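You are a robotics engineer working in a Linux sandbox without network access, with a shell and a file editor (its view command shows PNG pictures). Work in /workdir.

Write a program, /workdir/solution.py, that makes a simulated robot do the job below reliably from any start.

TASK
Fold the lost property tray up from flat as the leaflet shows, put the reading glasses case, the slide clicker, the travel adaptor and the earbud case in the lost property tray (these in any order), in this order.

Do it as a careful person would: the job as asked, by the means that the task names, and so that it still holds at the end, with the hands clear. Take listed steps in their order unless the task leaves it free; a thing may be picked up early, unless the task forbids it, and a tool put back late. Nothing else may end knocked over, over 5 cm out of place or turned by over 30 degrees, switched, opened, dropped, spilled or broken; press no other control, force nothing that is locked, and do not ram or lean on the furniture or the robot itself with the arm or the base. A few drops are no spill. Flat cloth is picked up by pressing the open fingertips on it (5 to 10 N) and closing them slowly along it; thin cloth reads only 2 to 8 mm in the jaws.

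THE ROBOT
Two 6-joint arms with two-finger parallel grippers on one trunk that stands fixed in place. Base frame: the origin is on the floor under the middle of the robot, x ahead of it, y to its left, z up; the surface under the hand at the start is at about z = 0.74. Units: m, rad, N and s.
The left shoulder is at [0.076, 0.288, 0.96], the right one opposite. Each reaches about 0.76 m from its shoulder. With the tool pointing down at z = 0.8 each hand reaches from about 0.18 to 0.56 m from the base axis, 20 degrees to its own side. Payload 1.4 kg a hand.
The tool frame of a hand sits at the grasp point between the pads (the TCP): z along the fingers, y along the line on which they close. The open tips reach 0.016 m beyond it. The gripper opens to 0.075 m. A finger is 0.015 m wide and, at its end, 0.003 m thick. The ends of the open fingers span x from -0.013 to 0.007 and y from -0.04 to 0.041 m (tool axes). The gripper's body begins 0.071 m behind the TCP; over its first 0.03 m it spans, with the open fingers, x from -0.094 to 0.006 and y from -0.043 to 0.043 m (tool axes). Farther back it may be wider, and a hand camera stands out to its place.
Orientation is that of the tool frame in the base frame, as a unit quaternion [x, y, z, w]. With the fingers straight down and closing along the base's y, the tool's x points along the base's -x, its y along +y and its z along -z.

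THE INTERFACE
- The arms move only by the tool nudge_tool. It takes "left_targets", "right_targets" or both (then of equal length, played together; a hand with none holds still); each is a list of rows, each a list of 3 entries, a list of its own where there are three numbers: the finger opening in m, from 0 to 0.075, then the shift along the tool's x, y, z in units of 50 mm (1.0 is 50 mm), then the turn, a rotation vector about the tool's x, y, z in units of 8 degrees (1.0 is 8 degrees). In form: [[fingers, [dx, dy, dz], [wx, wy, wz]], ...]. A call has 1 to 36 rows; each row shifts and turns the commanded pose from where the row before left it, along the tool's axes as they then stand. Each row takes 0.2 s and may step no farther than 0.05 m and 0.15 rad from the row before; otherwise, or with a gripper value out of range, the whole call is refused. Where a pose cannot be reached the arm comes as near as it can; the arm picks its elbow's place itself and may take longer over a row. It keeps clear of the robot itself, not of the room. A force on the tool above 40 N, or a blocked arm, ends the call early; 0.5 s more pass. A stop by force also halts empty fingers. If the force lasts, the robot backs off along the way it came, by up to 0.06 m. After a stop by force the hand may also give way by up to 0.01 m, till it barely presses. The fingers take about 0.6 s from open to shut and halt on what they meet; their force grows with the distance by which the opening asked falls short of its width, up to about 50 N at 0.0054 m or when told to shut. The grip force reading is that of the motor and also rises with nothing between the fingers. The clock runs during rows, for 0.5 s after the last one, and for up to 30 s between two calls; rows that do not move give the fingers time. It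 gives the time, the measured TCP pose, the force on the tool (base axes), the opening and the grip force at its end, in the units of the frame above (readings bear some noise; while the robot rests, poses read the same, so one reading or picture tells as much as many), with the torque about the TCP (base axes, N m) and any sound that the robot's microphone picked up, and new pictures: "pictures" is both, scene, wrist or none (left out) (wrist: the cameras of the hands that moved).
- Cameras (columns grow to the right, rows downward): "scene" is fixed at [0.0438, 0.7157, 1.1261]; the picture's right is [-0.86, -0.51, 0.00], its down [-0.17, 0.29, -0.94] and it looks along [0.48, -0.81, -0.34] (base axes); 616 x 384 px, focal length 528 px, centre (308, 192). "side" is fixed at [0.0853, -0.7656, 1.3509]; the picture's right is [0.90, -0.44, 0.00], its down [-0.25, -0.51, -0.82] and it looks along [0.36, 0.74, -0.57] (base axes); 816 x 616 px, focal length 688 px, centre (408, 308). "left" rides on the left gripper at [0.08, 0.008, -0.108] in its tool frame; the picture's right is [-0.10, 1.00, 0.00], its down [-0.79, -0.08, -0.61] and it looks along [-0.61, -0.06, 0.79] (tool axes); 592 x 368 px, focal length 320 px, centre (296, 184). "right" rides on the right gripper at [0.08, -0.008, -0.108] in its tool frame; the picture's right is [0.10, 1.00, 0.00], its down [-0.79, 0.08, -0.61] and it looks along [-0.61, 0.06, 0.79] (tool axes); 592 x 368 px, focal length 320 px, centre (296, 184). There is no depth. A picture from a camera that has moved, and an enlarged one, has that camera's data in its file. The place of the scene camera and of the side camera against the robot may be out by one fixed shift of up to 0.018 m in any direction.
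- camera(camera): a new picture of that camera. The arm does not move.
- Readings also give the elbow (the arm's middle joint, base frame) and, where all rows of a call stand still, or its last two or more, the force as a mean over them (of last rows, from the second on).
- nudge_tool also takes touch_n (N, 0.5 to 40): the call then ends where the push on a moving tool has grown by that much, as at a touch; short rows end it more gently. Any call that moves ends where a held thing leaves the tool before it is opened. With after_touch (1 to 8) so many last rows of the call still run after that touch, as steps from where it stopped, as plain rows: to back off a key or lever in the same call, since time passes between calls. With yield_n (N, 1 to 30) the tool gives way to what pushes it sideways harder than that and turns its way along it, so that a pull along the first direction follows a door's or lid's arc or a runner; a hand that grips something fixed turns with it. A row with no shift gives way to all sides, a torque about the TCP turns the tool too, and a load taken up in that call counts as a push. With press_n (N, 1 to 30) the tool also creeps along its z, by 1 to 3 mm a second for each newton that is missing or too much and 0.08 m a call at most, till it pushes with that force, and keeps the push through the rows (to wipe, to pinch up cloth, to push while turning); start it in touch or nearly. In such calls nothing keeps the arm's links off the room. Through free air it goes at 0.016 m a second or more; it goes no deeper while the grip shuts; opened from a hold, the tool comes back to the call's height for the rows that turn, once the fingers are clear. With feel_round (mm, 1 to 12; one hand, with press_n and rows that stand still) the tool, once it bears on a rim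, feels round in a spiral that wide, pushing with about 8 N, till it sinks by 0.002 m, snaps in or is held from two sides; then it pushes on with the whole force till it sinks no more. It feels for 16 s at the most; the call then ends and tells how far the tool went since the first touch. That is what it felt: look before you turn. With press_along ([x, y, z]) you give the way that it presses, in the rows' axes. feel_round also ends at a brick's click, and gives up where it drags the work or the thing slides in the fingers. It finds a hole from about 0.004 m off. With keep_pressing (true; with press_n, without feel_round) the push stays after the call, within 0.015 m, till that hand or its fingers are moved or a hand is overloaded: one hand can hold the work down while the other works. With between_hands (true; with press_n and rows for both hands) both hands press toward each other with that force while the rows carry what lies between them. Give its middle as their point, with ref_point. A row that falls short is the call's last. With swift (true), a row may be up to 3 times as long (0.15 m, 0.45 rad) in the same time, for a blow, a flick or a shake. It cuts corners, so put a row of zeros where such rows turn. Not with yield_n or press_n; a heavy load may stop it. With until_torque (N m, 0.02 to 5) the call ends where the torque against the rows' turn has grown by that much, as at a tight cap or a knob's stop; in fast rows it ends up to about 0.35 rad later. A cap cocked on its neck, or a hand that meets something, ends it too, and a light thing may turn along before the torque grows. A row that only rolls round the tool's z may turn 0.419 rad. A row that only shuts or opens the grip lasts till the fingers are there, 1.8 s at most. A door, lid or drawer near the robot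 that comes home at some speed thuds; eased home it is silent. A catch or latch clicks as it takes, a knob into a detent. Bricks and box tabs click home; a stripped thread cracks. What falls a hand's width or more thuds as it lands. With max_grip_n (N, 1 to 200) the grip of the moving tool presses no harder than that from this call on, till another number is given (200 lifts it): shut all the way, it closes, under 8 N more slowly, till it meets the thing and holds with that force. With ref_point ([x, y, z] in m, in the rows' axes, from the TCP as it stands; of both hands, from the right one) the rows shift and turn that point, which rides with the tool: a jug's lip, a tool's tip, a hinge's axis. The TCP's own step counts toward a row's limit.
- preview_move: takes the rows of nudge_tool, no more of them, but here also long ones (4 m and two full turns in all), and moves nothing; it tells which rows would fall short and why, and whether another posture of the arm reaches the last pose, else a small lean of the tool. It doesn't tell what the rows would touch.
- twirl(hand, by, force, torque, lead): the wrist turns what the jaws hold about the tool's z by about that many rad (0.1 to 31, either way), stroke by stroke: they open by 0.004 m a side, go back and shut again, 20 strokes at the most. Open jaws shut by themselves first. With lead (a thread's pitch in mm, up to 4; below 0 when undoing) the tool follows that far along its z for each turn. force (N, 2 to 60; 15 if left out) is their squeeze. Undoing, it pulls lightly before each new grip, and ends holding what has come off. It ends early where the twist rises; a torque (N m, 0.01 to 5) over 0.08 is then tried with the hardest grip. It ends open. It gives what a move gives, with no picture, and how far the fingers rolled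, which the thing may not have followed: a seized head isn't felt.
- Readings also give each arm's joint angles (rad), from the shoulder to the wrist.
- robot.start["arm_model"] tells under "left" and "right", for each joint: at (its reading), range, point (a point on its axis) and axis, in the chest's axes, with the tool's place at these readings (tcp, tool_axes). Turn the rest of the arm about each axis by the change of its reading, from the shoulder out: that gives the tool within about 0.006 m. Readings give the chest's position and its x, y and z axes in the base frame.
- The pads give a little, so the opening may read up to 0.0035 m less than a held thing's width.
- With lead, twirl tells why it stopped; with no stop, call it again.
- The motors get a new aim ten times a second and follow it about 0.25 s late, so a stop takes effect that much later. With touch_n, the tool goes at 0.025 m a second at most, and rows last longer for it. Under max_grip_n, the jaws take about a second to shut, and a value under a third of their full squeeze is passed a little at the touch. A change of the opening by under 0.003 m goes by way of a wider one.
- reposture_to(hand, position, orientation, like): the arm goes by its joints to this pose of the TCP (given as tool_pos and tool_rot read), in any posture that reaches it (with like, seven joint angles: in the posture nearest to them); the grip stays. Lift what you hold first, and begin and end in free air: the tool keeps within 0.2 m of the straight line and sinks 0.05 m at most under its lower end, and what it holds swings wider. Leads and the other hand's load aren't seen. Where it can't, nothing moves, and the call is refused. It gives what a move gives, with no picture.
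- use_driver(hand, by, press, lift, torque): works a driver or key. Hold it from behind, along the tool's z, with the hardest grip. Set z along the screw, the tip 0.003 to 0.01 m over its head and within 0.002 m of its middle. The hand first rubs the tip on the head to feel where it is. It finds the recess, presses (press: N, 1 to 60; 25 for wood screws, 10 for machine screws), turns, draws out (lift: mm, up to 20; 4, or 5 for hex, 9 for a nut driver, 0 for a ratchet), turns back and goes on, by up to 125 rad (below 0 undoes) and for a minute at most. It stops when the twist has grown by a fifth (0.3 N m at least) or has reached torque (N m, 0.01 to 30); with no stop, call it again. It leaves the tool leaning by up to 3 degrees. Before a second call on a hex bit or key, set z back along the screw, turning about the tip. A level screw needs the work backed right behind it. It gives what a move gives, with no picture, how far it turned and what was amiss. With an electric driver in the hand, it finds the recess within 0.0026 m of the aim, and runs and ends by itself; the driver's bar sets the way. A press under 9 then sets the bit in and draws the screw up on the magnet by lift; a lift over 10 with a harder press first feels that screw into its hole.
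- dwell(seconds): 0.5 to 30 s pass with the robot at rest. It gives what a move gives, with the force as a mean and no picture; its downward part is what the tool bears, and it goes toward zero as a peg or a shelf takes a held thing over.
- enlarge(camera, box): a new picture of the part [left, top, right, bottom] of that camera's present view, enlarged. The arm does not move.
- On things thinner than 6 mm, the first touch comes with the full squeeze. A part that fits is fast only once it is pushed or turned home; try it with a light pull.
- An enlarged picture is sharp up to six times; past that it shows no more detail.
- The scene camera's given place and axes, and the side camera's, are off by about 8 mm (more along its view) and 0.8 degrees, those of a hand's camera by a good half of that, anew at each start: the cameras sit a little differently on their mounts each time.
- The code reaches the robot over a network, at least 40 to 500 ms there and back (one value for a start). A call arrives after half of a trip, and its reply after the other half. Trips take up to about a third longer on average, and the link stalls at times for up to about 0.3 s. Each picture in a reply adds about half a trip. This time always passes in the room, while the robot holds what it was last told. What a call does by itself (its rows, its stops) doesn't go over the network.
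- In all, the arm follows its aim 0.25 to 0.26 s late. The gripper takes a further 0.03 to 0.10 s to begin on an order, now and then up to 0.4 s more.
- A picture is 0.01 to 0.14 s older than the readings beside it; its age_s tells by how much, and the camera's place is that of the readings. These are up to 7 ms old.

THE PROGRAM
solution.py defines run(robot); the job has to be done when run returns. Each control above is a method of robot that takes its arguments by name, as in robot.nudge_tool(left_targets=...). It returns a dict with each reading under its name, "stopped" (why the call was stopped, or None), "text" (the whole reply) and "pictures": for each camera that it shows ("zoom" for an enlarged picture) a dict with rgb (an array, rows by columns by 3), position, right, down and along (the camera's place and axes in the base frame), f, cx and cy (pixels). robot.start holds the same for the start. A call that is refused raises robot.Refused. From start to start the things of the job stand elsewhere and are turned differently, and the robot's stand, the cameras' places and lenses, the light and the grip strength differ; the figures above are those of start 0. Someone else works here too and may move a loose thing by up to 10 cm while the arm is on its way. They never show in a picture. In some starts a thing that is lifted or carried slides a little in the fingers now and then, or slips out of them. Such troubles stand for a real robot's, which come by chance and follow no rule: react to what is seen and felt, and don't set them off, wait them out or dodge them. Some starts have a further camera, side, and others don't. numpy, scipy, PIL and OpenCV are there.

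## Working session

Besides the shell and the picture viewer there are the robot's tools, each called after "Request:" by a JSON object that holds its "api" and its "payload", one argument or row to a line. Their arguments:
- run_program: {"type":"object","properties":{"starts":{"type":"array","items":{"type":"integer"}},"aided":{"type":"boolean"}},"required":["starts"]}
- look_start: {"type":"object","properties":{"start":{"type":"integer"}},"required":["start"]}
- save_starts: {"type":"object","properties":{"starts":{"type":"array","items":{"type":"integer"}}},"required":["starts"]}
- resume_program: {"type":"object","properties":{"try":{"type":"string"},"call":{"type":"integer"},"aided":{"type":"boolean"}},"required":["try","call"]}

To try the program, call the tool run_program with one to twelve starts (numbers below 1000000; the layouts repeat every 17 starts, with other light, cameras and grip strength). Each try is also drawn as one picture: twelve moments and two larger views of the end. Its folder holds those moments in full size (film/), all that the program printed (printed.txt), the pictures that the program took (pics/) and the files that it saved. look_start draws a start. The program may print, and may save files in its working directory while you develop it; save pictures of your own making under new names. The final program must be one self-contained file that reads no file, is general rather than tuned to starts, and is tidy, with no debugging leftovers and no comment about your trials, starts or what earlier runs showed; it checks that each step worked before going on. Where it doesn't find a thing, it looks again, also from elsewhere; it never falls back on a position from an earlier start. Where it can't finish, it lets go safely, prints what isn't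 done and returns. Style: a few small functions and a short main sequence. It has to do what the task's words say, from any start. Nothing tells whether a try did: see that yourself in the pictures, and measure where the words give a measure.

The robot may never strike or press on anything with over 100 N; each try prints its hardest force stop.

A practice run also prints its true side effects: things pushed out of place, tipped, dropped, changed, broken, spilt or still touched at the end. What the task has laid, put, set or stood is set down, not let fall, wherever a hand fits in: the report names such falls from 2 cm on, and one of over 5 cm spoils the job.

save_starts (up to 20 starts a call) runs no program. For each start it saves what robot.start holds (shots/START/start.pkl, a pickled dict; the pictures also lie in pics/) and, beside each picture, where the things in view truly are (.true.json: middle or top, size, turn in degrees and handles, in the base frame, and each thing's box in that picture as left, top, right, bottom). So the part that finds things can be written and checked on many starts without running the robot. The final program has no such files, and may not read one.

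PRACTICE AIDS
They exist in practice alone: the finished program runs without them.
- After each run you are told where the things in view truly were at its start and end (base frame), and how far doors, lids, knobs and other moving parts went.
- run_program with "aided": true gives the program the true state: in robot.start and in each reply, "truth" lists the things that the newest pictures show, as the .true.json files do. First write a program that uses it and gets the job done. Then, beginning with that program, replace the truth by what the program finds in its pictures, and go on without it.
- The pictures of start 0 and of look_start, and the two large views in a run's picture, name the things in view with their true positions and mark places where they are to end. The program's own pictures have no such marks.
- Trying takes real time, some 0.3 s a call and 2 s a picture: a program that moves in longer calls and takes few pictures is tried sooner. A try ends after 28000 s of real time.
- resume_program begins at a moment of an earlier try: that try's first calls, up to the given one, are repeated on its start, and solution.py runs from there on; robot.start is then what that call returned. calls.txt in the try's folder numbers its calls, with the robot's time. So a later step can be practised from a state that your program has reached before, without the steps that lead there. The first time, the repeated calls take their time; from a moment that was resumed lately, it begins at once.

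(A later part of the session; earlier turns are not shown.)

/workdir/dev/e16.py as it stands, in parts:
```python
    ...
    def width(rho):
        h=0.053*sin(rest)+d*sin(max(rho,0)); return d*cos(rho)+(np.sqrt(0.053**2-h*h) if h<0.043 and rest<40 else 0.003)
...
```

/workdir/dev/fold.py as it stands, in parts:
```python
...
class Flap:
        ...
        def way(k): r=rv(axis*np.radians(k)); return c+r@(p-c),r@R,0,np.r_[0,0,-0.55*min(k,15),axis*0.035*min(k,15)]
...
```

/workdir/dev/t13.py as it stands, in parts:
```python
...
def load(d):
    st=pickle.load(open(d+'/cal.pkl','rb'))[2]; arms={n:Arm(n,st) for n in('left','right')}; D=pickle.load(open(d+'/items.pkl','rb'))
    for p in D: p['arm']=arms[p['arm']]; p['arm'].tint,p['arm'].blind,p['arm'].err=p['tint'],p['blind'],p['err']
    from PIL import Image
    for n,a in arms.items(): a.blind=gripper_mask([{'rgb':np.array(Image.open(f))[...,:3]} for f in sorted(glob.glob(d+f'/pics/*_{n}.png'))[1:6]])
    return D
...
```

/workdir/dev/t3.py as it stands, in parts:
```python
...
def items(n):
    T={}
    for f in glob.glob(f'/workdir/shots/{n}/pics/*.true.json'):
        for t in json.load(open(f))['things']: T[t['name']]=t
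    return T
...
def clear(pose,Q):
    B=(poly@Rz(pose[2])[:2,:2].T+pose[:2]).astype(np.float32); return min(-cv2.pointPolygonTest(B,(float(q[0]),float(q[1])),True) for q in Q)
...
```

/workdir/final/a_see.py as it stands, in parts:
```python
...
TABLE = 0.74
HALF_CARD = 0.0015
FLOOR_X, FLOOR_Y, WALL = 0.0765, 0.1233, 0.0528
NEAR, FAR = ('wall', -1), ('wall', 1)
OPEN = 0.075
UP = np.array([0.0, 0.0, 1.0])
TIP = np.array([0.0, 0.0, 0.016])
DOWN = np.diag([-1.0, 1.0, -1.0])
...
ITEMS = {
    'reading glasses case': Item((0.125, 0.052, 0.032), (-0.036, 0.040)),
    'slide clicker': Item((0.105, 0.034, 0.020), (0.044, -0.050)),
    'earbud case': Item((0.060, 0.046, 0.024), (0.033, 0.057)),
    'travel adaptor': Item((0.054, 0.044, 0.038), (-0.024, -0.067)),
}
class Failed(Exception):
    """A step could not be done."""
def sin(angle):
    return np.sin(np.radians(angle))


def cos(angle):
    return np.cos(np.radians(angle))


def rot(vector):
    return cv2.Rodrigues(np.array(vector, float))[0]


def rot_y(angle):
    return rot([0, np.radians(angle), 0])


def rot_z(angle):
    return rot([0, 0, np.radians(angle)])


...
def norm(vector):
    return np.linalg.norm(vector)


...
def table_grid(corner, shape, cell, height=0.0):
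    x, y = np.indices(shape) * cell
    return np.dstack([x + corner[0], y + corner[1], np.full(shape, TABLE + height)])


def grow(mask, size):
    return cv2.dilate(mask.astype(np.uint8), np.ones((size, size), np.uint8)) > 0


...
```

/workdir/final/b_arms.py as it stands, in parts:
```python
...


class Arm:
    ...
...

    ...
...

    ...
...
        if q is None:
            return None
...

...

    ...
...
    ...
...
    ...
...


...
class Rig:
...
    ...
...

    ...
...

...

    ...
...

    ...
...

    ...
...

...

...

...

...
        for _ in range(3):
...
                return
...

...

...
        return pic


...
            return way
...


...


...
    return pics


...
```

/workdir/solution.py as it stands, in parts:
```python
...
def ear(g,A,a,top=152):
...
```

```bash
            uv = inner.mean(0) - r + [(peak * k).sum() / peak.sum() for k in np.indices(peak.shape)[::-1]]
            yield np.full(8, i), np.ones(8), np.tile(uv, (8, 1)), np.tile(np.eye(2), (4, 1))


def match(pic, cam, shape, reach):
    return [np.concatenate(k) for k in zip(match_edges(pic, cam, shape, reach), *match_slots(pic, cam, shape, reach))]


def linearise(function, x, sigma):
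    value = function(x)
    return value, np.array([(function(x + 0.01 * step) - value) / 0.01 for step in np.diag(sigma)]).T


def fit(pics, model, x, sigma, reaches, prior=None, extra=lambda x: np.zeros(0)):
    """Robust fit of model(x) = (tray shape, cameras) to the pictures; gives x and the edges that agree."""
    prior = x if prior is None else prior
    for reach in reaches:
        shape, cams = model(x)
        matches = [match(pic, cam, shape, reach) for pic, cam in zip(pics, cams)]

        def residuals(x):
            shape, cams = model(x)
            return np.concatenate([((project(pic, cam, edge_points(shape, index, face)) - uv) * normal).sum(1)
                                   for pic, cam, (index, face, uv, normal) in zip(pics, cams, matches)])

        (r, jac), (r_extra, jac_extra) = linearise(residuals, x, sigma), linearise(extra, x, sigma)
        step, scale = np.zeros(len(x)), max(0.8, reach / 6)
        for width in (3, 3, 1, 1, 1, 1, 1, 1):
            weight = 1 / (1 + ((r + jac @ step) / (scale * width)) ** 2) / (2 * scale) ** 2
            step = -np.linalg.solve(jac.T @ (weight[:, None] * jac) + jac_extra.T @ jac_extra + np.eye(len(x)),
                                    jac.T @ (weight * r) + jac_extra.T @ r_extra + (x - prior) / sigma)
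        x = x + step * sigma
    return x, (np.abs(residuals(x)) < 1.5).sum()


def mismatch(pics, cams, shape):
    """Pixels that speak against the model, for each card pixel that it explains."""
    agree = against = 0
    for pic, cam in zip(pics, cams):
        card, ground = classify(pic)[:2]
        model = silhouette(pic, cam, shape) > 0
        agree += (card & model).sum()
        against += (ground & model).sum() + (card & grow(model, 31) & ~model).sum()
    return against / (agree + 1)


def rough_pose(pics, folds):
    """The best place for the tray's outline anywhere on the table."""
    cell, flat = 0.005, outlines(tray_shape(np.zeros(3), folds))
    grid = table_grid((0, -0.65), (190, 260), cell, 0.6 * (np.vstack(flat)[:, 2].mean() - TABLE))
    votes = np.zeros(grid.shape[:2], np.float32)
    for pic in pics:
        card, ground = table_view(pic, pic.get('cam') or camera_of(pic), classify(pic)[:2], grid)
        votes += card - ground
    found = []
    for turn in range(-90, 90, 2):
        mask = np.zeros((121, 121), np.uint8)
        for outline in flat:
            cv2.fillPoly(mask, [((outline @ rot_z(turn).T)[:, 1::-1] / cell + 60).round().astype(np.int32)], 1)
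        scores = cv2.filter2D(votes, -1, 2 * np.float32(mask) - grow(mask, 13), borderType=cv2.BORDER_CONSTANT)
        _, score, _, (j, i) = cv2.minMaxLoc(scores)
        found.append((score, *grid[i, j, :2], turn))
    return np.array(max(found)[1:], float)


def fit_tray(pics, pose, folds, free, reaches):
    """Mismatch, pose and creases of the tray in hand pictures, the last of which fixes the frame."""
    loose = [c for c in CREASES if c not in free
             and (folds.get(c, 0) > 5 or c[0] == 'ear' and folds.get(('wall', c[1]), 0) > 55)]
    creases = [*free, *loose]

    def folds_of(x):
        return {**folds, **dict(zip(creases, x[3:]))}

    def model(x):
        cams = []
        for pic, slack in zip(pics, x[3 + len(creases):].reshape(-1, 6)):
            turn, (place, axes) = rot(slack[3:]), pic['cam']
            cams.append((pic['pivot'] + slack[:3] + turn @ (place - pic['pivot']), turn @ axes))
        return tray_shape(x[:3], folds_of(x)), cams

    sigma = np.r_[0.015, 0.015, 4, [12] * len(free), [4] * len(loose),
                  [0.006, 0.006, 0.005, 0.02, 0.02, 0.02] * (len(pics) - 1), 0.0003, 0.0003, 0.004, 0.02, 0.02, 0.004]
    x = fit(pics, model, np.r_[pose, [folds.get(c, 0) for c in creases], np.zeros(6 * len(pics))], sigma, reaches)[0]
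    shape, cams = model(x)
    return mismatch(pics, cams, shape), x[:3], folds_of(x)


# ---------------------------------------------------------------- seeing the things and the table

def marks(pic):
    """Per pixel: in sight, pale like the table, textured, and coloured like each of the things."""
    if 'marks' not in pic:
        red, green, value = tints(pic['rgb'])
        cast, seen = pic['arm'].tint - CARD_TINT, ~pic['arm'].blind
        red, green = red - cast[0], green - cast[1]
        pale = seen & (np.abs(red) < 0.08) & (np.abs(green) < 0.13)
        level = np.percentile(value[pale], 75) if pale.any() else 150
        pale &= value > 0.5 * level
        plain, light = ~grow(~pale, 9), cv2.GaussianBlur(lightness(pic['rgb']), (0, 0), 1.2)
        ridges = np.abs(light - cv2.GaussianBlur(light, (0, 0), 3))
        pic['marks'] = {
            'seen': seen, 'pale': pale, 'plain': plain, 'light': light, 'bare': pale | seen & classify(pic).card,
            'busy': plain * np.clip(ridges / 0.012 - 0.5, 0, 1),
            'earbud case': pale,
            'travel adaptor': seen & (red < -0.25) & (green < -0.25),
            'reading glasses case': seen & (red > 0.45) & (green < 0.3),
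            'slide clicker': seen & (value < 0.55 * level) & (np.abs(red) < 0.12) & (np.abs(green + 0.04) < 0.2)}
    return pic['marks']


def marks_on(pic, grid, *keys):
    return table_view(pic, pic['cam'], [marks(pic)[key] for key in keys], grid)


def likeness(pic, name, grid, cell, turns, on_card):
    """For each turn, how well the thing's outline fits at each point of the grid.

    The earbud case is as pale as the table, so there it is told by its edges and not by its colour.
    """
    length, width, _ = ITEMS[name].size
    seen, colour, bare, plain, busy, light = marks_on(pic, grid, 'seen', name, 'bare', 'plain', 'busy', 'light')
    n = int((length / 2 + 0.035) / cell)
    x, y = (np.indices((2 * n + 1, 2 * n + 1)) - n) * cell
    slope_x, slope_y = np.gradient(light, cell * 1000) * plain

    def band(distance, low, high):
        return np.clip((distance - low) / cell + 0.5, 0, 1) * np.clip((high - distance) / cell + 0.5, 0, 1)

    def mean(image, mask):
        return cv2.filter2D(np.float32(image), -1, np.float32(mask / mask.sum()), borderType=cv2.BORDER_CONSTANT)

    for turn in turns:
        u, v = x * cos(turn) + y * sin(turn), y * cos(turn) - x * sin(turn)
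        du, dv = np.abs(u) - length / 2 + 0.008, np.abs(v) - width / 2 + 0.008
        out = np.hypot(np.maximum(du, 0), np.maximum(dv, 0)) + np.minimum(np.maximum(du, dv), 0) - 0.008
        if name == 'earbud case' and not on_card:
            ends = np.clip((np.abs(slope_x * cos(turn) + slope_y * sin(turn))
                            - np.abs(slope_y * cos(turn) - slope_x * sin(turn))) / 0.02, -1, 1)
            edges = [mean(edge, band(s * p - a / 2, -0.003, 0.003) * band(q, 0.006 - b / 2, b / 2 - 0.006))
                     for edge, p, q, a, b in ((ends, u, v, length, width), (-ends, v, u, width, length))
                     for s in (1, -1)]
            yield (0.8 * (np.mean(edges, axis=0) + np.min(edges, axis=0))
                   - 1.5 * mean(busy, band(out, 0.015, 0.035)) - mean(seen - colour, band(out, -1, 0.004)))
        else:
            yield (mean(1.5 * colour - 0.5 * seen, band(out, -1, 0)) - mean(colour, band(out, 0.002, 0.016))
                   - 0.7 * mean(seen - bare, band(out, 0.01, 0.03)) - 0.25 * mean(1 - seen, band(out, 0, 0.02)))


def candidates(pics, name, middle, half, cell=0.003, step=10, on_card=False, count=1):
    """The likeliest (score, pose) of a thing within `half` of `middle`, the best first."""
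    length, _, height = ITEMS[name].size
    pad, turns = int(0.1 / cell), range(-90, 90, step)
    shape = tuple((2 * np.array(half) / cell).astype(int) + 2 * pad)
    grid = table_grid(np.subtract(middle, half) - pad * cell, shape, cell, 0.55 * height)
    scores = np.array([list(likeness(pic, name, grid, cell, turns, on_card)) for pic in pics])
    views = sum(cv2.blur(marks_on(pic, grid, 'seen')[0], (int(length / cell),) * 2) for pic in pics)
    scores = ((scores.max(0) + scores.sum(0) / np.maximum(views, 1)) / 2)[:, pad:-pad, pad:-pad]
    grid, found = grid[pad:-pad, pad:-pad, :2], []
    for _ in range(count):
        k, i, j = np.unravel_index(scores.argmax(), scores.shape)
        found.append((scores[k, i, j], np.r_[grid[i, j], turns[k]]))
        scores[:, np.linalg.norm(grid - grid[i, j], axis=2) < 0.1] = -9
    return found


def table_bounds(pics):
    """The x of the table's near edge and the y of its right and left edges."""
    grid = table_grid((0.15, -0.8), (130, 400), 0.004)
    seen, bare = np.sum([marks_on(pic, grid, 'seen', 'bare') for pic in pics], axis=0)
    x, y = grid[:, 0, 0], grid[0, :, 1]
    votes = (2 * bare - seen) / np.maximum(seen, 1)
    near = np.cumsum(votes[:, np.abs(np.abs(y) - 0.38) < 0.12].sum(1)).argmin()
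    across = np.cumsum(votes[near:].sum(0))
    return x[near], y[across.argmin()], y[across.argmax()]


E
cat > final/b_arms.py <<'E'
# ---------------------------------------------------------------- the arms

JOINTS = [0, 1, 3, 4, 5, 6]
STIFFNESS = np.array([76, 76, 76, 10.5, 10.5, 11])       # of the motors, N m per rad
SAG = np.radians([0, 0.1, 0.05, 0.75, 1.0, 0])           # unseen bend per N m of the arm's weight
FLEX = np.radians([0.1, 0.1, 0.05, 0.75, 1.0, 0.5])      # unseen bend per N m of outside load
NO_LOAD = np.zeros(6)

# A true tool pose, the finger opening (None keeps it) and the force and torque to exert there.
Way = namedtuple('Way', 'point axes gap load', defaults=(None, NO_LOAD))


def tool_axes(yaw=0, lean_x=0, lean_y=0):
    """Fingers down with the camera looking along yaw, then leant so that they point along x and y."""
    return rot(np.radians([lean_y, -lean_x, 0])) @ rot_z(yaw) @ DOWN


class Arm:
    """Kinematics of one soft arm: what it is told, what it reads and where its tool truly is."""

    def __init__(self, name, start):
        model, chest = start['arm_model'][name], np.array(start['chest position'])
        self.name, self.side = name, 1 if name == 'left' else -1
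        self.rest = np.array(model['at'])[JOINTS]
        self.low, self.high = np.array(model['range'])[JOINTS].T
        self.pivots = np.array(model['point'])[JOINTS] + chest
        self.hinges = [axis / norm(axis) for axis in np.array(model['axis'])[JOINTS]]
        self.tool = np.array(model['tcp']) + chest, Rotation.from_matrix(np.array(model['tool_axes']).T).as_matrix()
        self.errors = np.zeros(12)                       # joint offsets, then the camera's shift and turn
        self.tint = self.blind = None
        self.read(start)
        self.gap = min(OPEN, self.width)
        self.resync()

    def forward(self, q):
        """Tool point and axes, and each joint's point and axis."""
        turn, shift, pivots, hinges = np.eye(3), np.zeros(3), [], []
        for pivot, hinge, angle in zip(self.pivots, self.hinges, q - self.rest):
            pivots.append(turn @ pivot + shift)
            hinges.append(turn @ hinge)
            joint = rot(hinge * angle)
            turn, shift = turn @ joint, shift + turn @ (pivot - joint @ pivot)
        return turn @ self.tool[0] + shift, turn @ self.tool[1], np.array(pivots), np.array(hinges)

    def jacobian(self, q):
        point, _, pivots, hinges = self.forward(q)
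        return np.vstack([np.cross(hinges, point - pivots).T, hinges.T])

    def offset(self, point, axes, q, weight):
        """The step from the tool at q to a pose, and its Jacobian, with turns weighted."""
        here, turned, pivots, hinges = self.forward(q)
        return (np.r_[point - here, weight * rotvec(axes @ turned.T)],
                np.vstack([np.cross(hinges, here - pivots).T, weight * hinges.T]))

    def inverse(self, point, axes, q):
        for _ in range(30):
            miss, jac = self.offset(point, axes, q, 0.2)
            if norm(miss) < 1e-5:
                return q
            step = np.linalg.solve(jac.T @ jac + 1e-5 * np.eye(6), jac.T @ miss)
            q = q + step * min(1, 0.4 / np.abs(step).max())
        return None

    def sag(self, q):
        point, axes, pivots, hinges = self.forward(q)
        torque = np.zeros(6)
        for middle, mass, n in (((pivots[1] + pivots[2]) / 2, 1.4, 2), ((pivots[2] + pivots[3]) / 2, 1.0, 3),
                                (pivots[4], 0.8, 4), (point + axes @ [-0.044, 0, -0.11], 0.9, 6)):
            torque[:n] += (hinges[:n] * np.cross(middle - pivots[:n], -9.8 * mass * UP)).sum(1)
        return SAG * torque

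    def read(self, reply):
        self.reading = (np.array(reply[self.name + '_tool_pos']),
                        Rotation.from_quat(reply[self.name + '_tool_rot']).as_matrix())
        rounded = np.array(reply[self.name + '_joint angles'])[JOINTS]
        exact = self.inverse(*self.reading, rounded)
        self.q = rounded if exact is None else exact
        self.width, self.grip = reply[self.name + '_finger_gap'], reply[self.name + '_grip_force']

    def resync(self):
        """After a stop the command starts afresh from the reading."""
        self.command, self.aim, self.trim, self.load = self.reading, self.q, np.zeros(6), NO_LOAD
        self.goal = self.true()

    def true(self):
        bend = FLEX * STIFFNESS * (self.aim + self.trim - self.q) * self.load.any()
        return self.forward(self.q + self.sag(self.q) + self.errors[:6] - bend)[:2]

    def aim_for(self, q, load):
        """The joint command that brings the arm truly to q while it exerts the load."""
        return q - self.errors[:6] - self.sag(q) + (1 / STIFFNESS + FLEX) * (self.jacobian(q).T @ load)

    def solve(self, way, seed=None, margin=0.02):
        q = self.inverse(way.point, way.axes, self.aim if seed is None else seed)
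        if q is None:
            return None
        q = self.aim_for(q, way.load)
        return q if (q > self.low + margin).all() and (q < self.high - margin).all() else None

    def reaches(self, way, margin=0.08):
        return self.solve(way, self.rest, margin) is not None

    def nearest(self, way, seed):
        """The joint command for a pose, or for one close by if that lies just out of reach."""
        q = self.solve(way, seed)
        if q is not None:
            return q
        low, high = self.low + 0.06, self.high - 0.06
        q = np.clip(seed + self.errors[:6] + self.sag(seed), low, high)
        for _ in range(40):
            miss, jac = self.offset(way.point, way.axes, q, 0.06)
            pull = jac.T @ miss
            jac[:, (q <= low) & (pull < 0) | (q >= high) & (pull > 0)] = 0
            q = np.clip(q + np.linalg.solve(jac.T @ jac + 3e-4 * np.eye(6), jac.T @ miss), low, high)
        if norm(miss) > 0.025:
            raise Failed(f'the {self.name} hand cannot reach {np.round(way.point, 2)}')
        return np.clip(self.aim_for(q, way.load), self.low + 0.02, self.high - 0.02)

    def line(self, ways, step, turn):
        """Joint commands along straight lines through the ways, and the last of the ways."""
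        last, q, path = Way(*self.goal, self.gap, self.load), self.aim, []
        for way in ways:
            way = way._replace(gap=last.gap if way.gap is None else way.gap)
            shift, spin, load = way.point - last.point, rotvec(way.axes @ last.axes.T), way.load - last.load
            n = int(np.ceil(max(1, norm(load) / 3.5, norm(load[3:]) / 0.4, norm(shift) / step, norm(spin) / turn)))
            for f in np.arange(1, n + 1) / n:
                q = self.nearest(Way(last.point + f * shift, rot(f * spin) @ last.axes, None, last.load + f * load), q)
                path.append((q, way.gap))
            last = way
        return path, last

    def split(self, path):
        """The joint path in steps that fit a row."""
        steps, last, pose = [], self.aim, self.command
        for q, gap in path:
            for n in range(1, 99):
                parts = np.linspace(last, q, n + 1)[1:]
                poses = [pose] + [self.forward(part + self.trim) for part in parts]
                if all(norm(a[0] - b[0]) < 0.045 and norm(rotvec(a[1].T @ b[1])) < 0.14
                       for a, b in zip(poses, poses[1:])):
                    break
            steps += [(part, gap) for part in parts]
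            last, pose = q, poses[-1]
        return steps

    def row(self, q, gap):
        point, axes = self.command
        self.command, self.aim, self.gap = self.forward(q + self.trim)[:2], q, gap
        return [float(np.clip(gap, 0, OPEN)), (axes.T @ (self.command[0] - point) / 0.05).round(6).tolist(),
                (rotvec(axes.T @ self.command[1]) / np.radians(8)).round(6).tolist()]

    def lean_into(self, bias, target, before, tolerance, limit):
        """Adds to `bias` the push that brings the tool to the target; True if it is there already."""
        here = self.true()[0]
        miss = target - here
        if norm(miss) < tolerance:
            return True
        gain = max(0.8, 0.008 / norm(miss)) if norm(here - before) < 0.0015 else 0.8
        jac = self.jacobian(self.q)[:3]
        bias[:3] = np.clip(bias[:3] + gain * np.linalg.solve(jac / STIFFNESS @ jac.T, miss), -limit, limit)
        return False

    def home(self):
        return Way(np.array([0.27, 0.3 * self.side, 0.96]), DOWN, OPEN)


def hand_camera(pic, errors, slack=0):
    """The true tool pose and the true camera of a hand's picture."""
    (point, axes), (place, view) = pic['tool'], camera_of(pic)
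    tool = pic['arm'].forward(pic['q'] + errors[:6] + slack)[:2]
    return tool, (tool[0] + tool[1] @ (axes.T @ (place - point) + errors[6:9]),
                  tool[1] @ rot(errors[9:]) @ axes.T @ view)


class Rig:
    """The robot, and what is known so far of the tray, the table and the things."""

    def __init__(self, robot):
        self.robot, self.reply = robot, robot.start
        self.arms = [Arm(name, robot.start) for name in ('left', 'right')]
        self.pose, self.folds, self.bounds, self.spots = None, {}, None, {}
        self.stops = self.clicks = 0

    def arm_at(self, y):
        return self.arms[int(y < 0)]

    def other(self, arm):
        return self.arm_at(-arm.side)

    def world(self, x, y, z):
        return np.array([*self.pose[:2], TABLE]) + rot_z(self.pose[2]) @ [x, y, z]

    def local(self, point):
        return rot_z(-self.pose[2]) @ (point - [*self.pose[:2], TABLE])

    def tip(self, arm, offset=TIP):
        point, axes = arm.true()
        return self.local(point + axes @ offset)

    def at(self, place, axes, gap, offset=TIP, push=(0, 0, 0), twist=(0, 0, 0)):
        """The way that has the tool's point `offset` at a place and pushes there, all in the tray's frame."""
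        tray = rot_z(self.pose[2])
        reach, force = tray @ axes @ offset, tray @ push
        return Way(self.world(*place) - reach, tray @ axes, gap, np.r_[force, tray @ twist + np.cross(reach, force)])

    def play(self, paths, hold=0, pictures='none', **options):
        """Sends joint paths as rows; False if the robot stopped short."""
        paths = {arm: arm.split(path) for arm, path in paths.items()}
        n = max(map(len, paths.values())) + hold
        rows = {arm.name + '_targets': [arm.row(*step) for step in path + path[-1:] * (n - len(path))]
                for arm, path in paths.items()}
        for i in range(0, n, 36):
            self.reply = self.robot.nudge_tool(**{key: part[i:i + 36] for key, part in rows.items()},
                                               pictures=pictures if i + 36 >= n else 'none', **options)
            self.clicks += str(self.reply.get('heard')).count('click')
            for arm in self.arms:
                arm.read(self.reply)
            if self.reply['stopped'] or any('out of reach' in key or 'short' in key for key in self.reply):
                for arm in self.arms:
                    arm.resync()
                self.stops += 1
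                return False
        return True

    def go_all(self, plans, step=0.03, turn=0.11, **options):
        lines = {arm: arm.line(ways, step, turn) for arm, ways in plans.items()}
        for arm, (_, last) in lines.items():
            arm.goal, arm.load = last[:2], last.load
        return self.play({arm: path for arm, (path, _) in lines.items()}, **options)

    def go(self, arm, *ways, **options):
        """Along straight lines."""
        return self.go_all({arm: ways}, **options)

    def swing_all(self, ways, **options):
        ends = {arm: arm.nearest(way._replace(load=NO_LOAD), arm.aim) for arm, way in ways.items()}
        for arm, way in ways.items():
            arm.goal, arm.trim, arm.load = way[:2], np.zeros(6), NO_LOAD
        return self.play({arm: [(ends[arm], way.gap)] for arm, way in ways.items()}, **options)

    def swing(self, arm, way, **options):
        """By the joints, through free air."""
        return self.swing_all({arm: way}, **options)

    def home(self, *arms):
        return self.swing_all({arm: arm.home() for arm in arms or self.arms}, max_grip_n=200)

    def rise(self, arm, height, gap=None):
        return self.go(arm, Way(arm.goal[0] + height * UP, arm.goal[1], gap))

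    def settle(self, arm, tolerance=0.001):
        """Works off the lag that the joints' friction leaves."""
        for _ in range(3):
            if norm(arm.forward(arm.q)[0] - arm.forward(arm.aim)[0]) <= tolerance:
                return
            arm.trim = np.clip(arm.trim + arm.aim - arm.q, -0.012, 0.012)
            self.play({arm: [(arm.aim, arm.gap)]})

    def picture(self, camera):
        return self.robot.camera(camera=camera)['pictures'][camera]

    def photo(self, arm, way):
        self.swing(arm, way, hold=2, pictures='wrist')
        pic = self.reply.get('pictures', {}).get(arm.name) or self.picture(arm.name)
        pic.update(arm=arm, q=arm.q + arm.sag(arm.q), gap=arm.width, tool=arm.forward(arm.q)[:2])
        (pic['pivot'], _), pic['cam'] = hand_camera(pic, arm.errors)
        return pic


# ---------------------------------------------------------------- looking

def view(target, distance, yaw, lean):
    """The way whose camera, leant off straight down, has the target in the clear part of its picture."""
    axes = rot_z(yaw) @ rot_y(20 - lean) @ DOWN
    sight = np.array([0.08, 0, -0.108]) + distance * np.array([-sin(20), 0, cos(20)])
    return Way(target - axes @ sight, axes, OPEN)


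def safe_view(arm, target, distance, yaw, leans=(10, 20, 30, 40, 50)):
    """A view within reach that keeps the hand off the table, the robot and the leaflet."""
    for way in (view(target, distance - less, yaw, lean) for less in (0, 0.03, 0.06) for lean in leans):
        if way.point[2] > TABLE + 0.1 and 0.17 < way.point[0] < 0.55 and arm.reaches(way):
            return way
    return arm.home()


def fingertip_pixel(rgb, uv, half=45):
    """The tip of the dark finger near a pixel, or None."""
    left, top = int(uv[0] - half), int(uv[1] - half)
    value = np.float32(rgb[top:top + 2 * half + 15, left:left + 2 * half].max(2))
    value = cv2.resize(value, None, fx=3, fy=3, interpolation=cv2.INTER_LINEAR)
    labels = cv2.connectedComponents((value < 62).astype(np.uint8))[1]
    if not labels[-1].any():
        return None
    rows, columns = np.nonzero(labels == np.bincount(labels[-1][labels[-1] > 0]).argmax())
    first = rows.min()
    if first < 9 or first > len(value) - 30 or np.ptp(columns[rows < first + 24]) > 45:
        return None
    profile = value[first - 9:first + 15, int(columns[rows < first + 9].mean())]
    row = first - 9 + np.interp(-(profile[0] + profile[-1]) / 2, -np.minimum.accumulate(profile), np.arange(24))
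    tip = columns[(rows > row + 3) & (rows < row + 9)]
    return np.array([left + (tip.mean() - 1) / 3, top + (row - 1) / 3]) if len(tip) else None


def fingertip_marks(pics):
    """(picture, tool point, pixel) of the fingertips in one hand's pictures."""
    pic, steady = pics[0], np.percentile([p['rgb'] for p in pics], 65, axis=0)
    for sign in (1, -1):
        tip = np.array([0.0055, sign * (pic['gap'] / 2 + 0.0015), 0.0155])
        uv = fingertip_pixel(steady, project(pic, camera_of(pic), pic['tool'][0] + pic['tool'][1] @ tip))
        if uv is not None:
            yield pic, tip, uv


def gripper_mask(pics):
    """The part of a hand's picture that its open gripper fills."""
    value = np.max([tints(pic['rgb'])[2] for pic in pics], axis=0)
    labels = cv2.connectedComponents((value < 0.55 * np.median(value[:100])).astype(np.uint8))[1]
    return grow(np.isin(labels, labels[-1]) & (labels > 0), 9)


def calibrate(rig, pics):
    """Fits the blank's pose with the errors of both arms and their cameras; False if they do not agree."""
    own = {arm: [pic for pic in pics if pic['arm'] is arm] for arm in rig.arms}
    tips = [mark for arm in rig.arms for mark in fingertip_marks(own[arm])]

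    def errors(x, arm):
        return x[3:27].reshape(2, 12)[rig.arms.index(arm)]

    def model(x):
        slack = x[27:].reshape(-1, 6) if len(x) > 27 else np.zeros(len(pics))
        return tray_shape(x[:3], {}), [hand_camera(p, errors(x, p['arm']), s)[1] for p, s in zip(pics, slack)]

    def tip_residuals(x):
        seen = [(pic, tip, uv, *hand_camera(pic, errors(x, pic['arm']))) for pic, tip, uv in tips]
        return np.ravel([project(pic, cam, tool[0] + tool[1] @ tip) - uv for pic, tip, uv, tool, cam in seen]) / 0.7

    sigma = np.r_[0.02, 0.02, 4, [0.008, 0.015, 0.015, 0.05, 0.035, 0.035, *[0.005] * 3, *[0.009] * 3] * 2]
    play = np.tile(np.radians([0.15, 0.1, 0.1, 0.3, 0.3, 0.25]), len(pics))
    prior = np.r_[rig.pose, np.zeros(24 + len(play))]
    x = fit(pics, model, prior[:27], sigma, (45, 45, 30, 20, 12), extra=tip_residuals)[0]
    x, agreeing = fit(pics, model, np.r_[x, 0 * play], np.r_[sigma, play], (8, 4), prior, tip_residuals)
    shape, cams = model(x)
    if agreeing < 0.7 * sum(len(visible_edges(pic, cam, shape)[0]) for pic, cam in zip(pics, cams)) or agreeing < 500:
        return False
    rig.pose = x[:3]
    for arm in rig.arms:
        card = [np.dstack(tints(pic['rgb'])[:2])[(silhouette(pic, cam, shape) > 0) & classify(pic).card]
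                for pic, cam in zip(pics, cams) if pic['arm'] is arm]
        arm.errors, arm.tint = errors(x, arm), np.median(np.concatenate(card), axis=0)
        arm.blind, arm.goal = gripper_mask(own[arm]), arm.true()
    return True


def survey(rig):
    """Finds the blank, and calibrates both hands on it."""
    pics = list(rig.robot.start['pictures'].values())
    for _ in range(4):
        rig.pose, pics = rough_pose(pics, {}), []
        rig.home()
        for arm in rig.arms:
            for x, y, distance, yaw in ((0, 0.13, 0.34, -5), (0, 0.05, 0.33, -45), (0, 0.1, 0.3, -85),
                                        (-0.03, 0.17, 0.26, -45), (0.04, 0.17, 0.26, 10)):
                pics.append(rig.photo(arm, safe_view(arm, rig.world(x, y * arm.side, 0), distance, yaw * arm.side)))
            rig.home(arm)
        if calibrate(rig, pics):
            return
        pics = [rig.picture(camera) for camera in rig.robot.start['pictures']]
    raise Failed('the blank was not found')


def overview(rig, arm, x=0):
    ways = (view(rig.world(x, 0.15 * arm.side, 0.02), distance, rig.pose[2] + yaw * arm.side, lean)
            for distance, lean in ((0.31, 45), (0.29, 38), (0.27, 30), (0.24, 22)) for yaw in (-90, -75, -60, -40))
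    return rig.photo(arm, next(filter(arm.reaches, ways), arm.home()))


def side_views(rig, arm):
    """Pictures of the table on one hand's side."""
    pics = [rig.photo(arm, safe_view(arm, np.array([x, 0.38 * arm.side, TABLE]), 0.38, yaw * arm.side, (0, 10, 20, 30)))
            for x, yaw in ((0.25, 0), (0.4, -20), (0.55, 10))]
    rig.home(arm)
    return pics


def observe(rig, pics, free=(), guesses=((),), doubt=0.07):
    """Updates the tray's pose and the free creases; where the tray is not as expected, it is sought anew."""
    def best(pose, reaches):
        return min((fit_tray(pics, pose, {**rig.folds, **dict(zip(free, guess))}, free, reaches) for guess in guesses),
                   key=lambda found: found[0])

    fits, arm = [best(rig.pose, (30, 18, 9, 4))], pics[-1]['arm']
    if fits[0][0] > doubt:
        fits.append(best(rough_pose(pics, rig.folds), (45, 30, 18, 9, 4)))
    if min(found[0] for found in fits) > doubt + 0.2:
        rig.pose = rough_pose(side_views(rig, arm) + side_views(rig, rig.other(arm)), rig.folds)
        pics = [overview(rig, arm)]
        fits.append(best(rig.pose, (45, 30, 18, 9, 4)))
    miss, rig.pose, rig.folds = min(fits, key=lambda found: found[0])
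    if miss > doubt + 0.3:
        raise Failed('the tray is not to be seen')


def look(rig, arm, free=(), guesses=((),)):
    observe(rig, [overview(rig, arm)], free, guesses)
    rig.home(arm)


E
```

```text
(no output)
```

```bash
cd /workdir; grep -h -B3 "SOUND" runs/102*/log.txt | grep -B1 -A1 "click" | grep -v "^--" | cut -c1-60 | tr '\n' '|' | cut -c1-2500; echo; grep -h "pinch" runs/102*/log.txt | cut -c1-28 | tr '\n' '|'
python3 - <<'E'
import re
p='/workdir/final/b_arms.py'; s=open(p).read()
s=s.replace("return grow(np.isin(labels, labels[-1]) & (labels > 0), 9)","return np.maximum.accumulate(grow(np.isin(labels, labels[-1]) & (labels > 0), 9), axis=0)")
s=s.replace("for less in (0, 0.03, 0.06) for lean in leans):","for less in (0, 0.03, 0.06, -0.06, -0.12) for lean in leans):").replace("0.17 < way.point[0] < 0.55","0.17 < way.point[0] < 0.53")
open(p,'w').write(s)
E
```

```text
 pinch0 (5,27,-0) g9 b(-0,-2) 90 80 100 | 86 85 90 90 y1 1|SOUND click, click| (22, 17, 25.3) (4,26,0) g9 b(0,-0) 90 80 101 | 85 85 90 90 |SOUND click, click| 22 (7,3,-1) g19 b(2,-3) 90 79 100 | 86 85 90 90 y7 0|SOUND click, click| (18, 7, 18.7) (6,24,-0) g9 b(-0,-2) 90 79 102 | 86 86 90 90|SOUND click, click| (14, 24, 20.4) (2,31,1) g9 b(-0,-2) 90 70 110 | 86 84 90 90|SOUND click, click| (12, 7, 19.3) (2,24,0) g9 b(-0,-2) 90 72 109 | 85 85 90 90 |SOUND click, click| (22, 10, 21.0) (2,13,-0) g9 b(-0,-1) 90 80 101 | 85 85 90 9|SOUND click, click| 22 (10,4,-2) g18 b(0,-0) 90 79 100 | 85 85 90 90 y9 -1|SOUND click, click| hard (4,5,0) g9 b(1,2) 90 78 103 | 86 85 90 90 y-7 -3|SOUND click, click| (2, 28) (3,28,0) g18 b(-0,-1) 90 79 100 | 85 85 90 90 y2 -2|SOUND click, click|

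 pinch0 (5,27,-0) g9 b(-0,-2| pinch0 (6,25,-0) g9 b(0,-0)| pinch0 (6,24,-0) g9 b(0,-0)| pinch7 (6,22,-1) g9 b(-0,-2| pinch0 (3,28,1) g11 b(-0,-2| pinch0 (3,27,0) g8 b(-0,-2)| pinch7 (3,22,-0) g9 b(-0,-2| pinch0 (4,28,0) g9 b(-0,-1)| pinch7 (4,20,0) g15 b(-1,-2| pinch0 (4,12,-1) g9 b(-0,-1| pinch0 (4,27,-0) g9 b(0,-1)| pinch0 (-2,28,0) g9 b(-0,-1|
```

```bash
cd /workdir; cat > final/c_fold.py <<'E'
# ---------------------------------------------------------------- holding and sliding the tray

class Holder:
    """One hand's shut fingertips, pressed on the tray to keep it in place."""

    def __init__(self, rig, arm, spot, force, axes=None):
        self.rig, self.arm = rig, arm
        axes = tool_axes(0, 12, -27 * arm.side) if axes is None else axes
        self.load = rig.at((*spot, 0), axes, None, push=-force * UP).load
        rig.swing(arm, rig.at((*spot, 0.1), axes, 0.002), max_grip_n=200)
        rig.go(arm, rig.at((*spot, 0.018), axes, None))
        rig.go(arm, rig.at((*spot, 0.004), axes, None, push=-3 * UP), step=0.005)
        self.press()

    def press(self):
        """Takes the push up again if a stop has ended it."""
        if self.arm.load[2] > self.load[2] + 1:
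            self.rig.go(self.arm, Way(*self.arm.true(), None, self.load))

    def leave(self):
        self.rig.go(self.arm, Way(*self.arm.true()))
        self.rig.rise(self.arm, 0.1)
        self.rig.home()


def dragging(rig, arm, spot, push=0):
    """The shut fingertips on a point of the tray, leant away from the shoulder as far as the reach asks."""
    point = rig.world(*spot)
    outward = (point - arm.pivots[1])[:2]
    lean = np.clip(200 * (norm(outward) - 0.38), 0, 35) * outward / norm(outward)
    axes = tool_axes(-15 * arm.side, lean[0], lean[1] - 8 * arm.side)
    return Way(point - axes @ TIP, axes, 0.004, np.r_[-push * UP, 0, 0, 0])


def follow(rig, ways, biases, tolerance):
    """To the ways, pushing more or less till the hands are there."""
    for _ in range(8):
        before = {arm: arm.true()[0] for arm in ways}
        rig.go_all({arm: [way._replace(load=way.load + biases[arm])] for arm, way in ways.items()}, step=0.015)
        if all([arm.lean_into(biases[arm], way.point, before[arm], tolerance, 10) for arm, way in ways.items()]):
            return


def drag(rig, target):
    """Slides the tray to a pose under the fingertips of both hands."""
    start, x = rig.pose.copy(), np.clip(0.44 - rig.pose[0], -0.04, 0)
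    spots = {arm: (x, arm.side * (0.07 if rig.folds.get(('outer', arm.side), 0) > 30 else 0.205)) for arm in rig.arms}
    rig.swing_all({arm: dragging(rig, arm, (*spot, 0.1)) for arm, spot in spots.items()}, max_grip_n=200)
    rig.go_all({arm: [dragging(rig, arm, (*spot, 0.012)), dragging(rig, arm, (*spot, 0.003), 9)]
                for arm, spot in spots.items()}, step=0.02)
    spots, biases = {arm: rig.tip(arm) for arm in rig.arms}, {arm: np.zeros(6) for arm in rig.arms}
    n = int(np.ceil(max(norm((target - start)[:2]) / 0.025, abs(target[2] - start[2]) / 8)))
    for i in range(1, n + 1):
        rig.pose = start + (target - start) * i / n
        follow(rig, {arm: dragging(rig, arm, spot, 9) for arm, spot in spots.items()}, biases,
               0.005 if i == n else 0.012)
    rig.go_all({arm: [Way(*arm.true())] for arm in rig.arms})
    rig.go_all({arm: [Way(arm.goal[0] + 0.09 * UP, arm.goal[1])] for arm in rig.arms})
    rig.home()


def work_pose(rig, x):
    return np.array([x, np.clip(rig.pose[1], -0.04, 0.04), 0])


def centre(rig, arm, x, slack):
    """Brings the tray square before the robot, x ahead of it."""
    for _ in range(4):
        target = work_pose(rig, x)
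        if (np.abs(target - rig.pose) < [slack, 0.02, 5]).all():
            return
        rig.home(arm)
        drag(rig, target)
        observe(rig, [overview(rig, arm)])
    if abs(x - rig.pose[0]) > slack + 0.01:
        raise Failed('the tray does not slide into place')


class Flap:
    """One hand at a crease while the other holds the tray down.

    A stance is (u, z, lean, gap, inward, down, moment): the outer fingertip u mm outside the crease and z mm
    up, the fingers leant inward and gap mm apart, pushing with so many N and N m.
    """

    def __init__(self, holder, arm, hinge, out, pitch=0):
        self.holder, self.rig, self.arm, self.pitch = holder, holder.rig, arm, pitch
        self.hinge, self.out = np.array([*hinge, 0.0]), np.array([*out, 0.0])
        self.yaw, self.edge = (-90 * arm.side, 0.005) if out[0] else (0, 0)
        self.outer = np.sign(tool_axes(self.yaw)[:, 1] @ self.out)
        self.bias, self.level = np.zeros(6), 1.5

    def way(self, u, z, lean, gap, inward=0, down=0, moment=0):
        way = self.rig.at(self.hinge + (u * self.out + (z + self.level) * UP) / 1000,
                          tool_axes(self.yaw, *-lean * self.out[:2]) @ rot_y(-self.pitch), gap / 1000,
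                          TIP + [self.edge, self.outer * gap / 2000, 0],
                          -inward * self.out - down * UP, moment * np.cross(self.out, UP))
        return way._replace(load=way.load + self.bias)

    def tip(self):
        tip = 1000 * (self.rig.tip(self.arm, TIP + [self.edge, self.outer * self.arm.width / 2, 0]) - self.hinge)
        return tip @ self.out, tip[2] - self.level

    def go(self, *stances, **options):
        self.holder.press()
        return self.rig.go(self.arm, *[self.way(*stance) for stance in stances], **options)

    def follow(self, *stances, tolerance=0.004, tries=2, limit=4):
        """Through the stances, pushing more or less till the hand is at each."""
        for stance in stances:
            for _ in range(tries):
                before = self.arm.true()[0]
                self.go(stance, step=0.015)
                if self.arm.lean_into(self.bias, self.way(*stance).point, before, tolerance, limit):
                    break

    def catch_edge(self, u, push, lean, gap):
        """Feels for the table outside a flat edge u mm out, and slides in against it; False if it is missed."""
        self.rig.swing(self.arm, self.way(u + 12, 60, lean, gap), max_grip_n=200)
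        self.go((u + 11, 12, lean, gap))
        self.go((u + 10, 0, lean, gap, 0, 3), (u + 10, 0, lean, gap, 0, 9), step=0.004)
        if abs(self.tip()[1]) > 14:
            return False
        self.level += self.tip()[1]
        u -= 6.3 * abs(self.out[1])
        self.go(*[(u, 0, lean, gap, push + more, down) for more, down in ((0, 8), (0, 8), (1, 7), (1, 5), (1, 5), (0, 3))],
                step=0.01, hold=1)
        return self.tip()[0] > u - 15

    def withdraw(self, least_u=0):
        self.bias[:] = 0
        (u, z), gap = self.tip(), 1000 * max(self.arm.gap, self.arm.width + 0.006)
        self.go((u, z + 20, 0, min(gap, 75)), (max(u, least_u), max(z + 50, 110), 0, min(gap, 75)), max_grip_n=200)


def arc(radius, angle, lean, gap, along, across):
    """The stance on a circle round the crease, pushing toward the crease and along the circle."""
    return (radius * cos(angle), radius * sin(angle), lean, gap,
            along * cos(angle) + across * sin(angle), along * sin(angle) - across * cos(angle))


# ---------------------------------------------------------------- the long walls

def lever(rig, a):
    """Lifts the blank by one long wall's edge while the other wall is held flat, which starts both creases."""
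    arm, rest = rig.arm_at(a * rig.pose[1]), rig.folds.get(('wall', a), 0)
    other, radius = rig.other(arm), 1000 * (2 * FLOOR_X + WALL * cos(rest))
    holder = Holder(rig, other, (-0.094 * a, 0.02 * other.side), 17,
                    tool_axes(-90 * other.side, 3 * a) @ rot_y(-22 if a > 0 else -32))
    flap = Flap(holder, arm, (-FLOOR_X * a, 0.03 * arm.side), (a, 0), 28 if a > 0 else 20)

    def lifted(angle, along, across):
        stances = [arc(radius - 1 - angle / 20, angle, lean, 65, along, across)
                   for lean in np.linspace(4 + angle ** 2 / 220, 4, 5)]
        return next((stance for stance in stances if arm.reaches(flap.way(*stance), 0.04)), stances[-1])

    if rest < 5:
        held, stages = flap.catch_edge(radius, 5.5, 4, 65), ((5, 10, 16), (24, 31), (37,))
    else:
        rig.swing(arm, flap.way(radius + 14, 60, 4, 65))
        flap.go((radius + 14, 8, 4, 65), (radius + 12, 2, 4, 65, 0, 3), step=0.015)
        held, stages = flap.go((radius, 2, 4, 65, 4.5, 3), hold=2), ((5, 10, 16), (24, 32), (40,), (47, 54))
    for angles in stages:
        held = (held and flap.go(*[lifted(k, 5.5 - k / 100, 0.5 + 0.03 * k) for k in angles], step=0.014)
                and np.hypot(*flap.tip()) > radius - 17)
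    if held:
        flap.go(*[lifted(k, 2, 0) for k in (44, 34, 26) if k < stages[-1][-1]], arc(radius + 22, 20, 4, 65, 0, 0))
    flap.withdraw(170)
    holder.leave()


def lever_x(rig):
    return max(np.clip(rig.pose[0] - 0.035, 0.395, 0.41), rig.bounds[0] + 0.121)


def start_walls(rig):
    """Levers both long walls up till their edges can be gripped."""
    arm, x = rig.arm_at(rig.pose[1]), lever_x(rig)
    for attempt in range(10):
        near, far = rig.folds.get(NEAR, 0), rig.folds.get(FAR, 0)
        if min(near - 2.5, far) > 10 - max(attempt - 4, 0):
            return
        centre(rig, arm, x, 0.009)
        a = -1 if near > 5 and far < 10 else 1
        lever(rig, a)
        look(rig, arm, (NEAR, FAR), [(near, far), (18, far) if a > 0 else (near, 18)])
    raise Failed('the long walls do not lift')


class WallGrip:
    """One hand across a long wall, with the inner fingertip in the crease and the outer one at the edge."""

    def __init__(self, rig, arm, a):
        self.rig, self.arm, self.a = rig, arm, a
        self.hinge, self.out = np.array([a * FLOOR_X, 0.095 * arm.side, 0]), np.array([a, 0.0, 0.0])
        self.yaw, self.pitch = -90 * arm.side, rot_y(-15 if a > 0 else -25)
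        self.inner = -np.sign(tool_axes(self.yaw)[:, 1] @ self.out)
        self.anchor()

    def finger(self, gap):
        return TIP + [0.005, self.inner * gap / 2, 0]

    def way(self, inset, z, roll, gap, down=0, moment=0):
        return self.rig.at(self.hinge - inset * self.out + z * UP, tool_axes(self.yaw, roll * self.a) @ self.pitch,
                           gap, self.finger(gap), -down * UP, moment * np.cross(self.out, UP))

    def roll(self):
        return np.degrees(np.arcsin((self.arm.true()[1] @ self.pitch.T)[:, 2] @ rot_z(self.rig.pose[2]) @ self.out))

    def anchor(self):
        point, self.axes = self.arm.true()
        self.pivot = point + self.axes @ self.finger(self.arm.width)

    def lean(self, roll, gap, down, at=0, inward=0, width=None, axes=None):
        """Rolled about the inner fingertip where it now stands, pressing on a point `at` outside it."""
        out = rot_z(self.rig.pose[2]) @ self.out
        axes = rot(np.cross(out, UP) * np.radians(roll)) @ (self.axes if axes is None else axes)
        finger, force = axes @ self.finger(self.arm.width if width is None else width), -inward * out - down * UP
        return Way(self.pivot - finger, axes, gap, np.r_[force, np.cross(finger + at * out, force)])

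    def go(self, *ways, **options):
        done = self.rig.go(self.arm, *ways, **options)
        self.anchor()
        return done


def wall_angle(grip):
    """Looks at the wall from afar and, unless it stands up already, from where the hand will come down."""
    rig, arm, wall = grip.rig, grip.arm, ('wall', grip.a)
    wide = overview(rig, arm, grip.hinge[0] / 2)
    observe(rig, [wide], [wall], [(15,), (30,), (50,), (75,)])
    close = grip.way(0.016, 0.03 + WALL * sin(max(rig.folds[wall], 0)), 0, OPEN)
    if rig.folds[wall] <= 73 and arm.solve(close) is not None:
        rig.swing(arm, grip.way(0.03, 0.08, 6, OPEN))
        observe(rig, [wide, rig.photo(arm, close)], [wall], [(rig.folds[wall],)], 0.12)
    return rig.folds[wall]


def seize_wall(grip, angle):
    """Sets one fingertip into the crease and shuts the other pad on the wall's free edge."""
    rig, arm, stops = grip.rig, grip.arm, grip.rig.stops
    span, z = WALL * cos(angle) + 0.001, 0.018 + WALL * sin(max(angle, 0))
    gap = min(OPEN, span + 0.018)
    rig.swing(arm, grip.way(0.008, z + 0.05, 5, gap), max_grip_n=200)
    grip.go(grip.way(0.008, z, 0, gap), hold=1)
    rig.settle(arm)
    grip.go(grip.way(0.008, 0.008, 0, gap))
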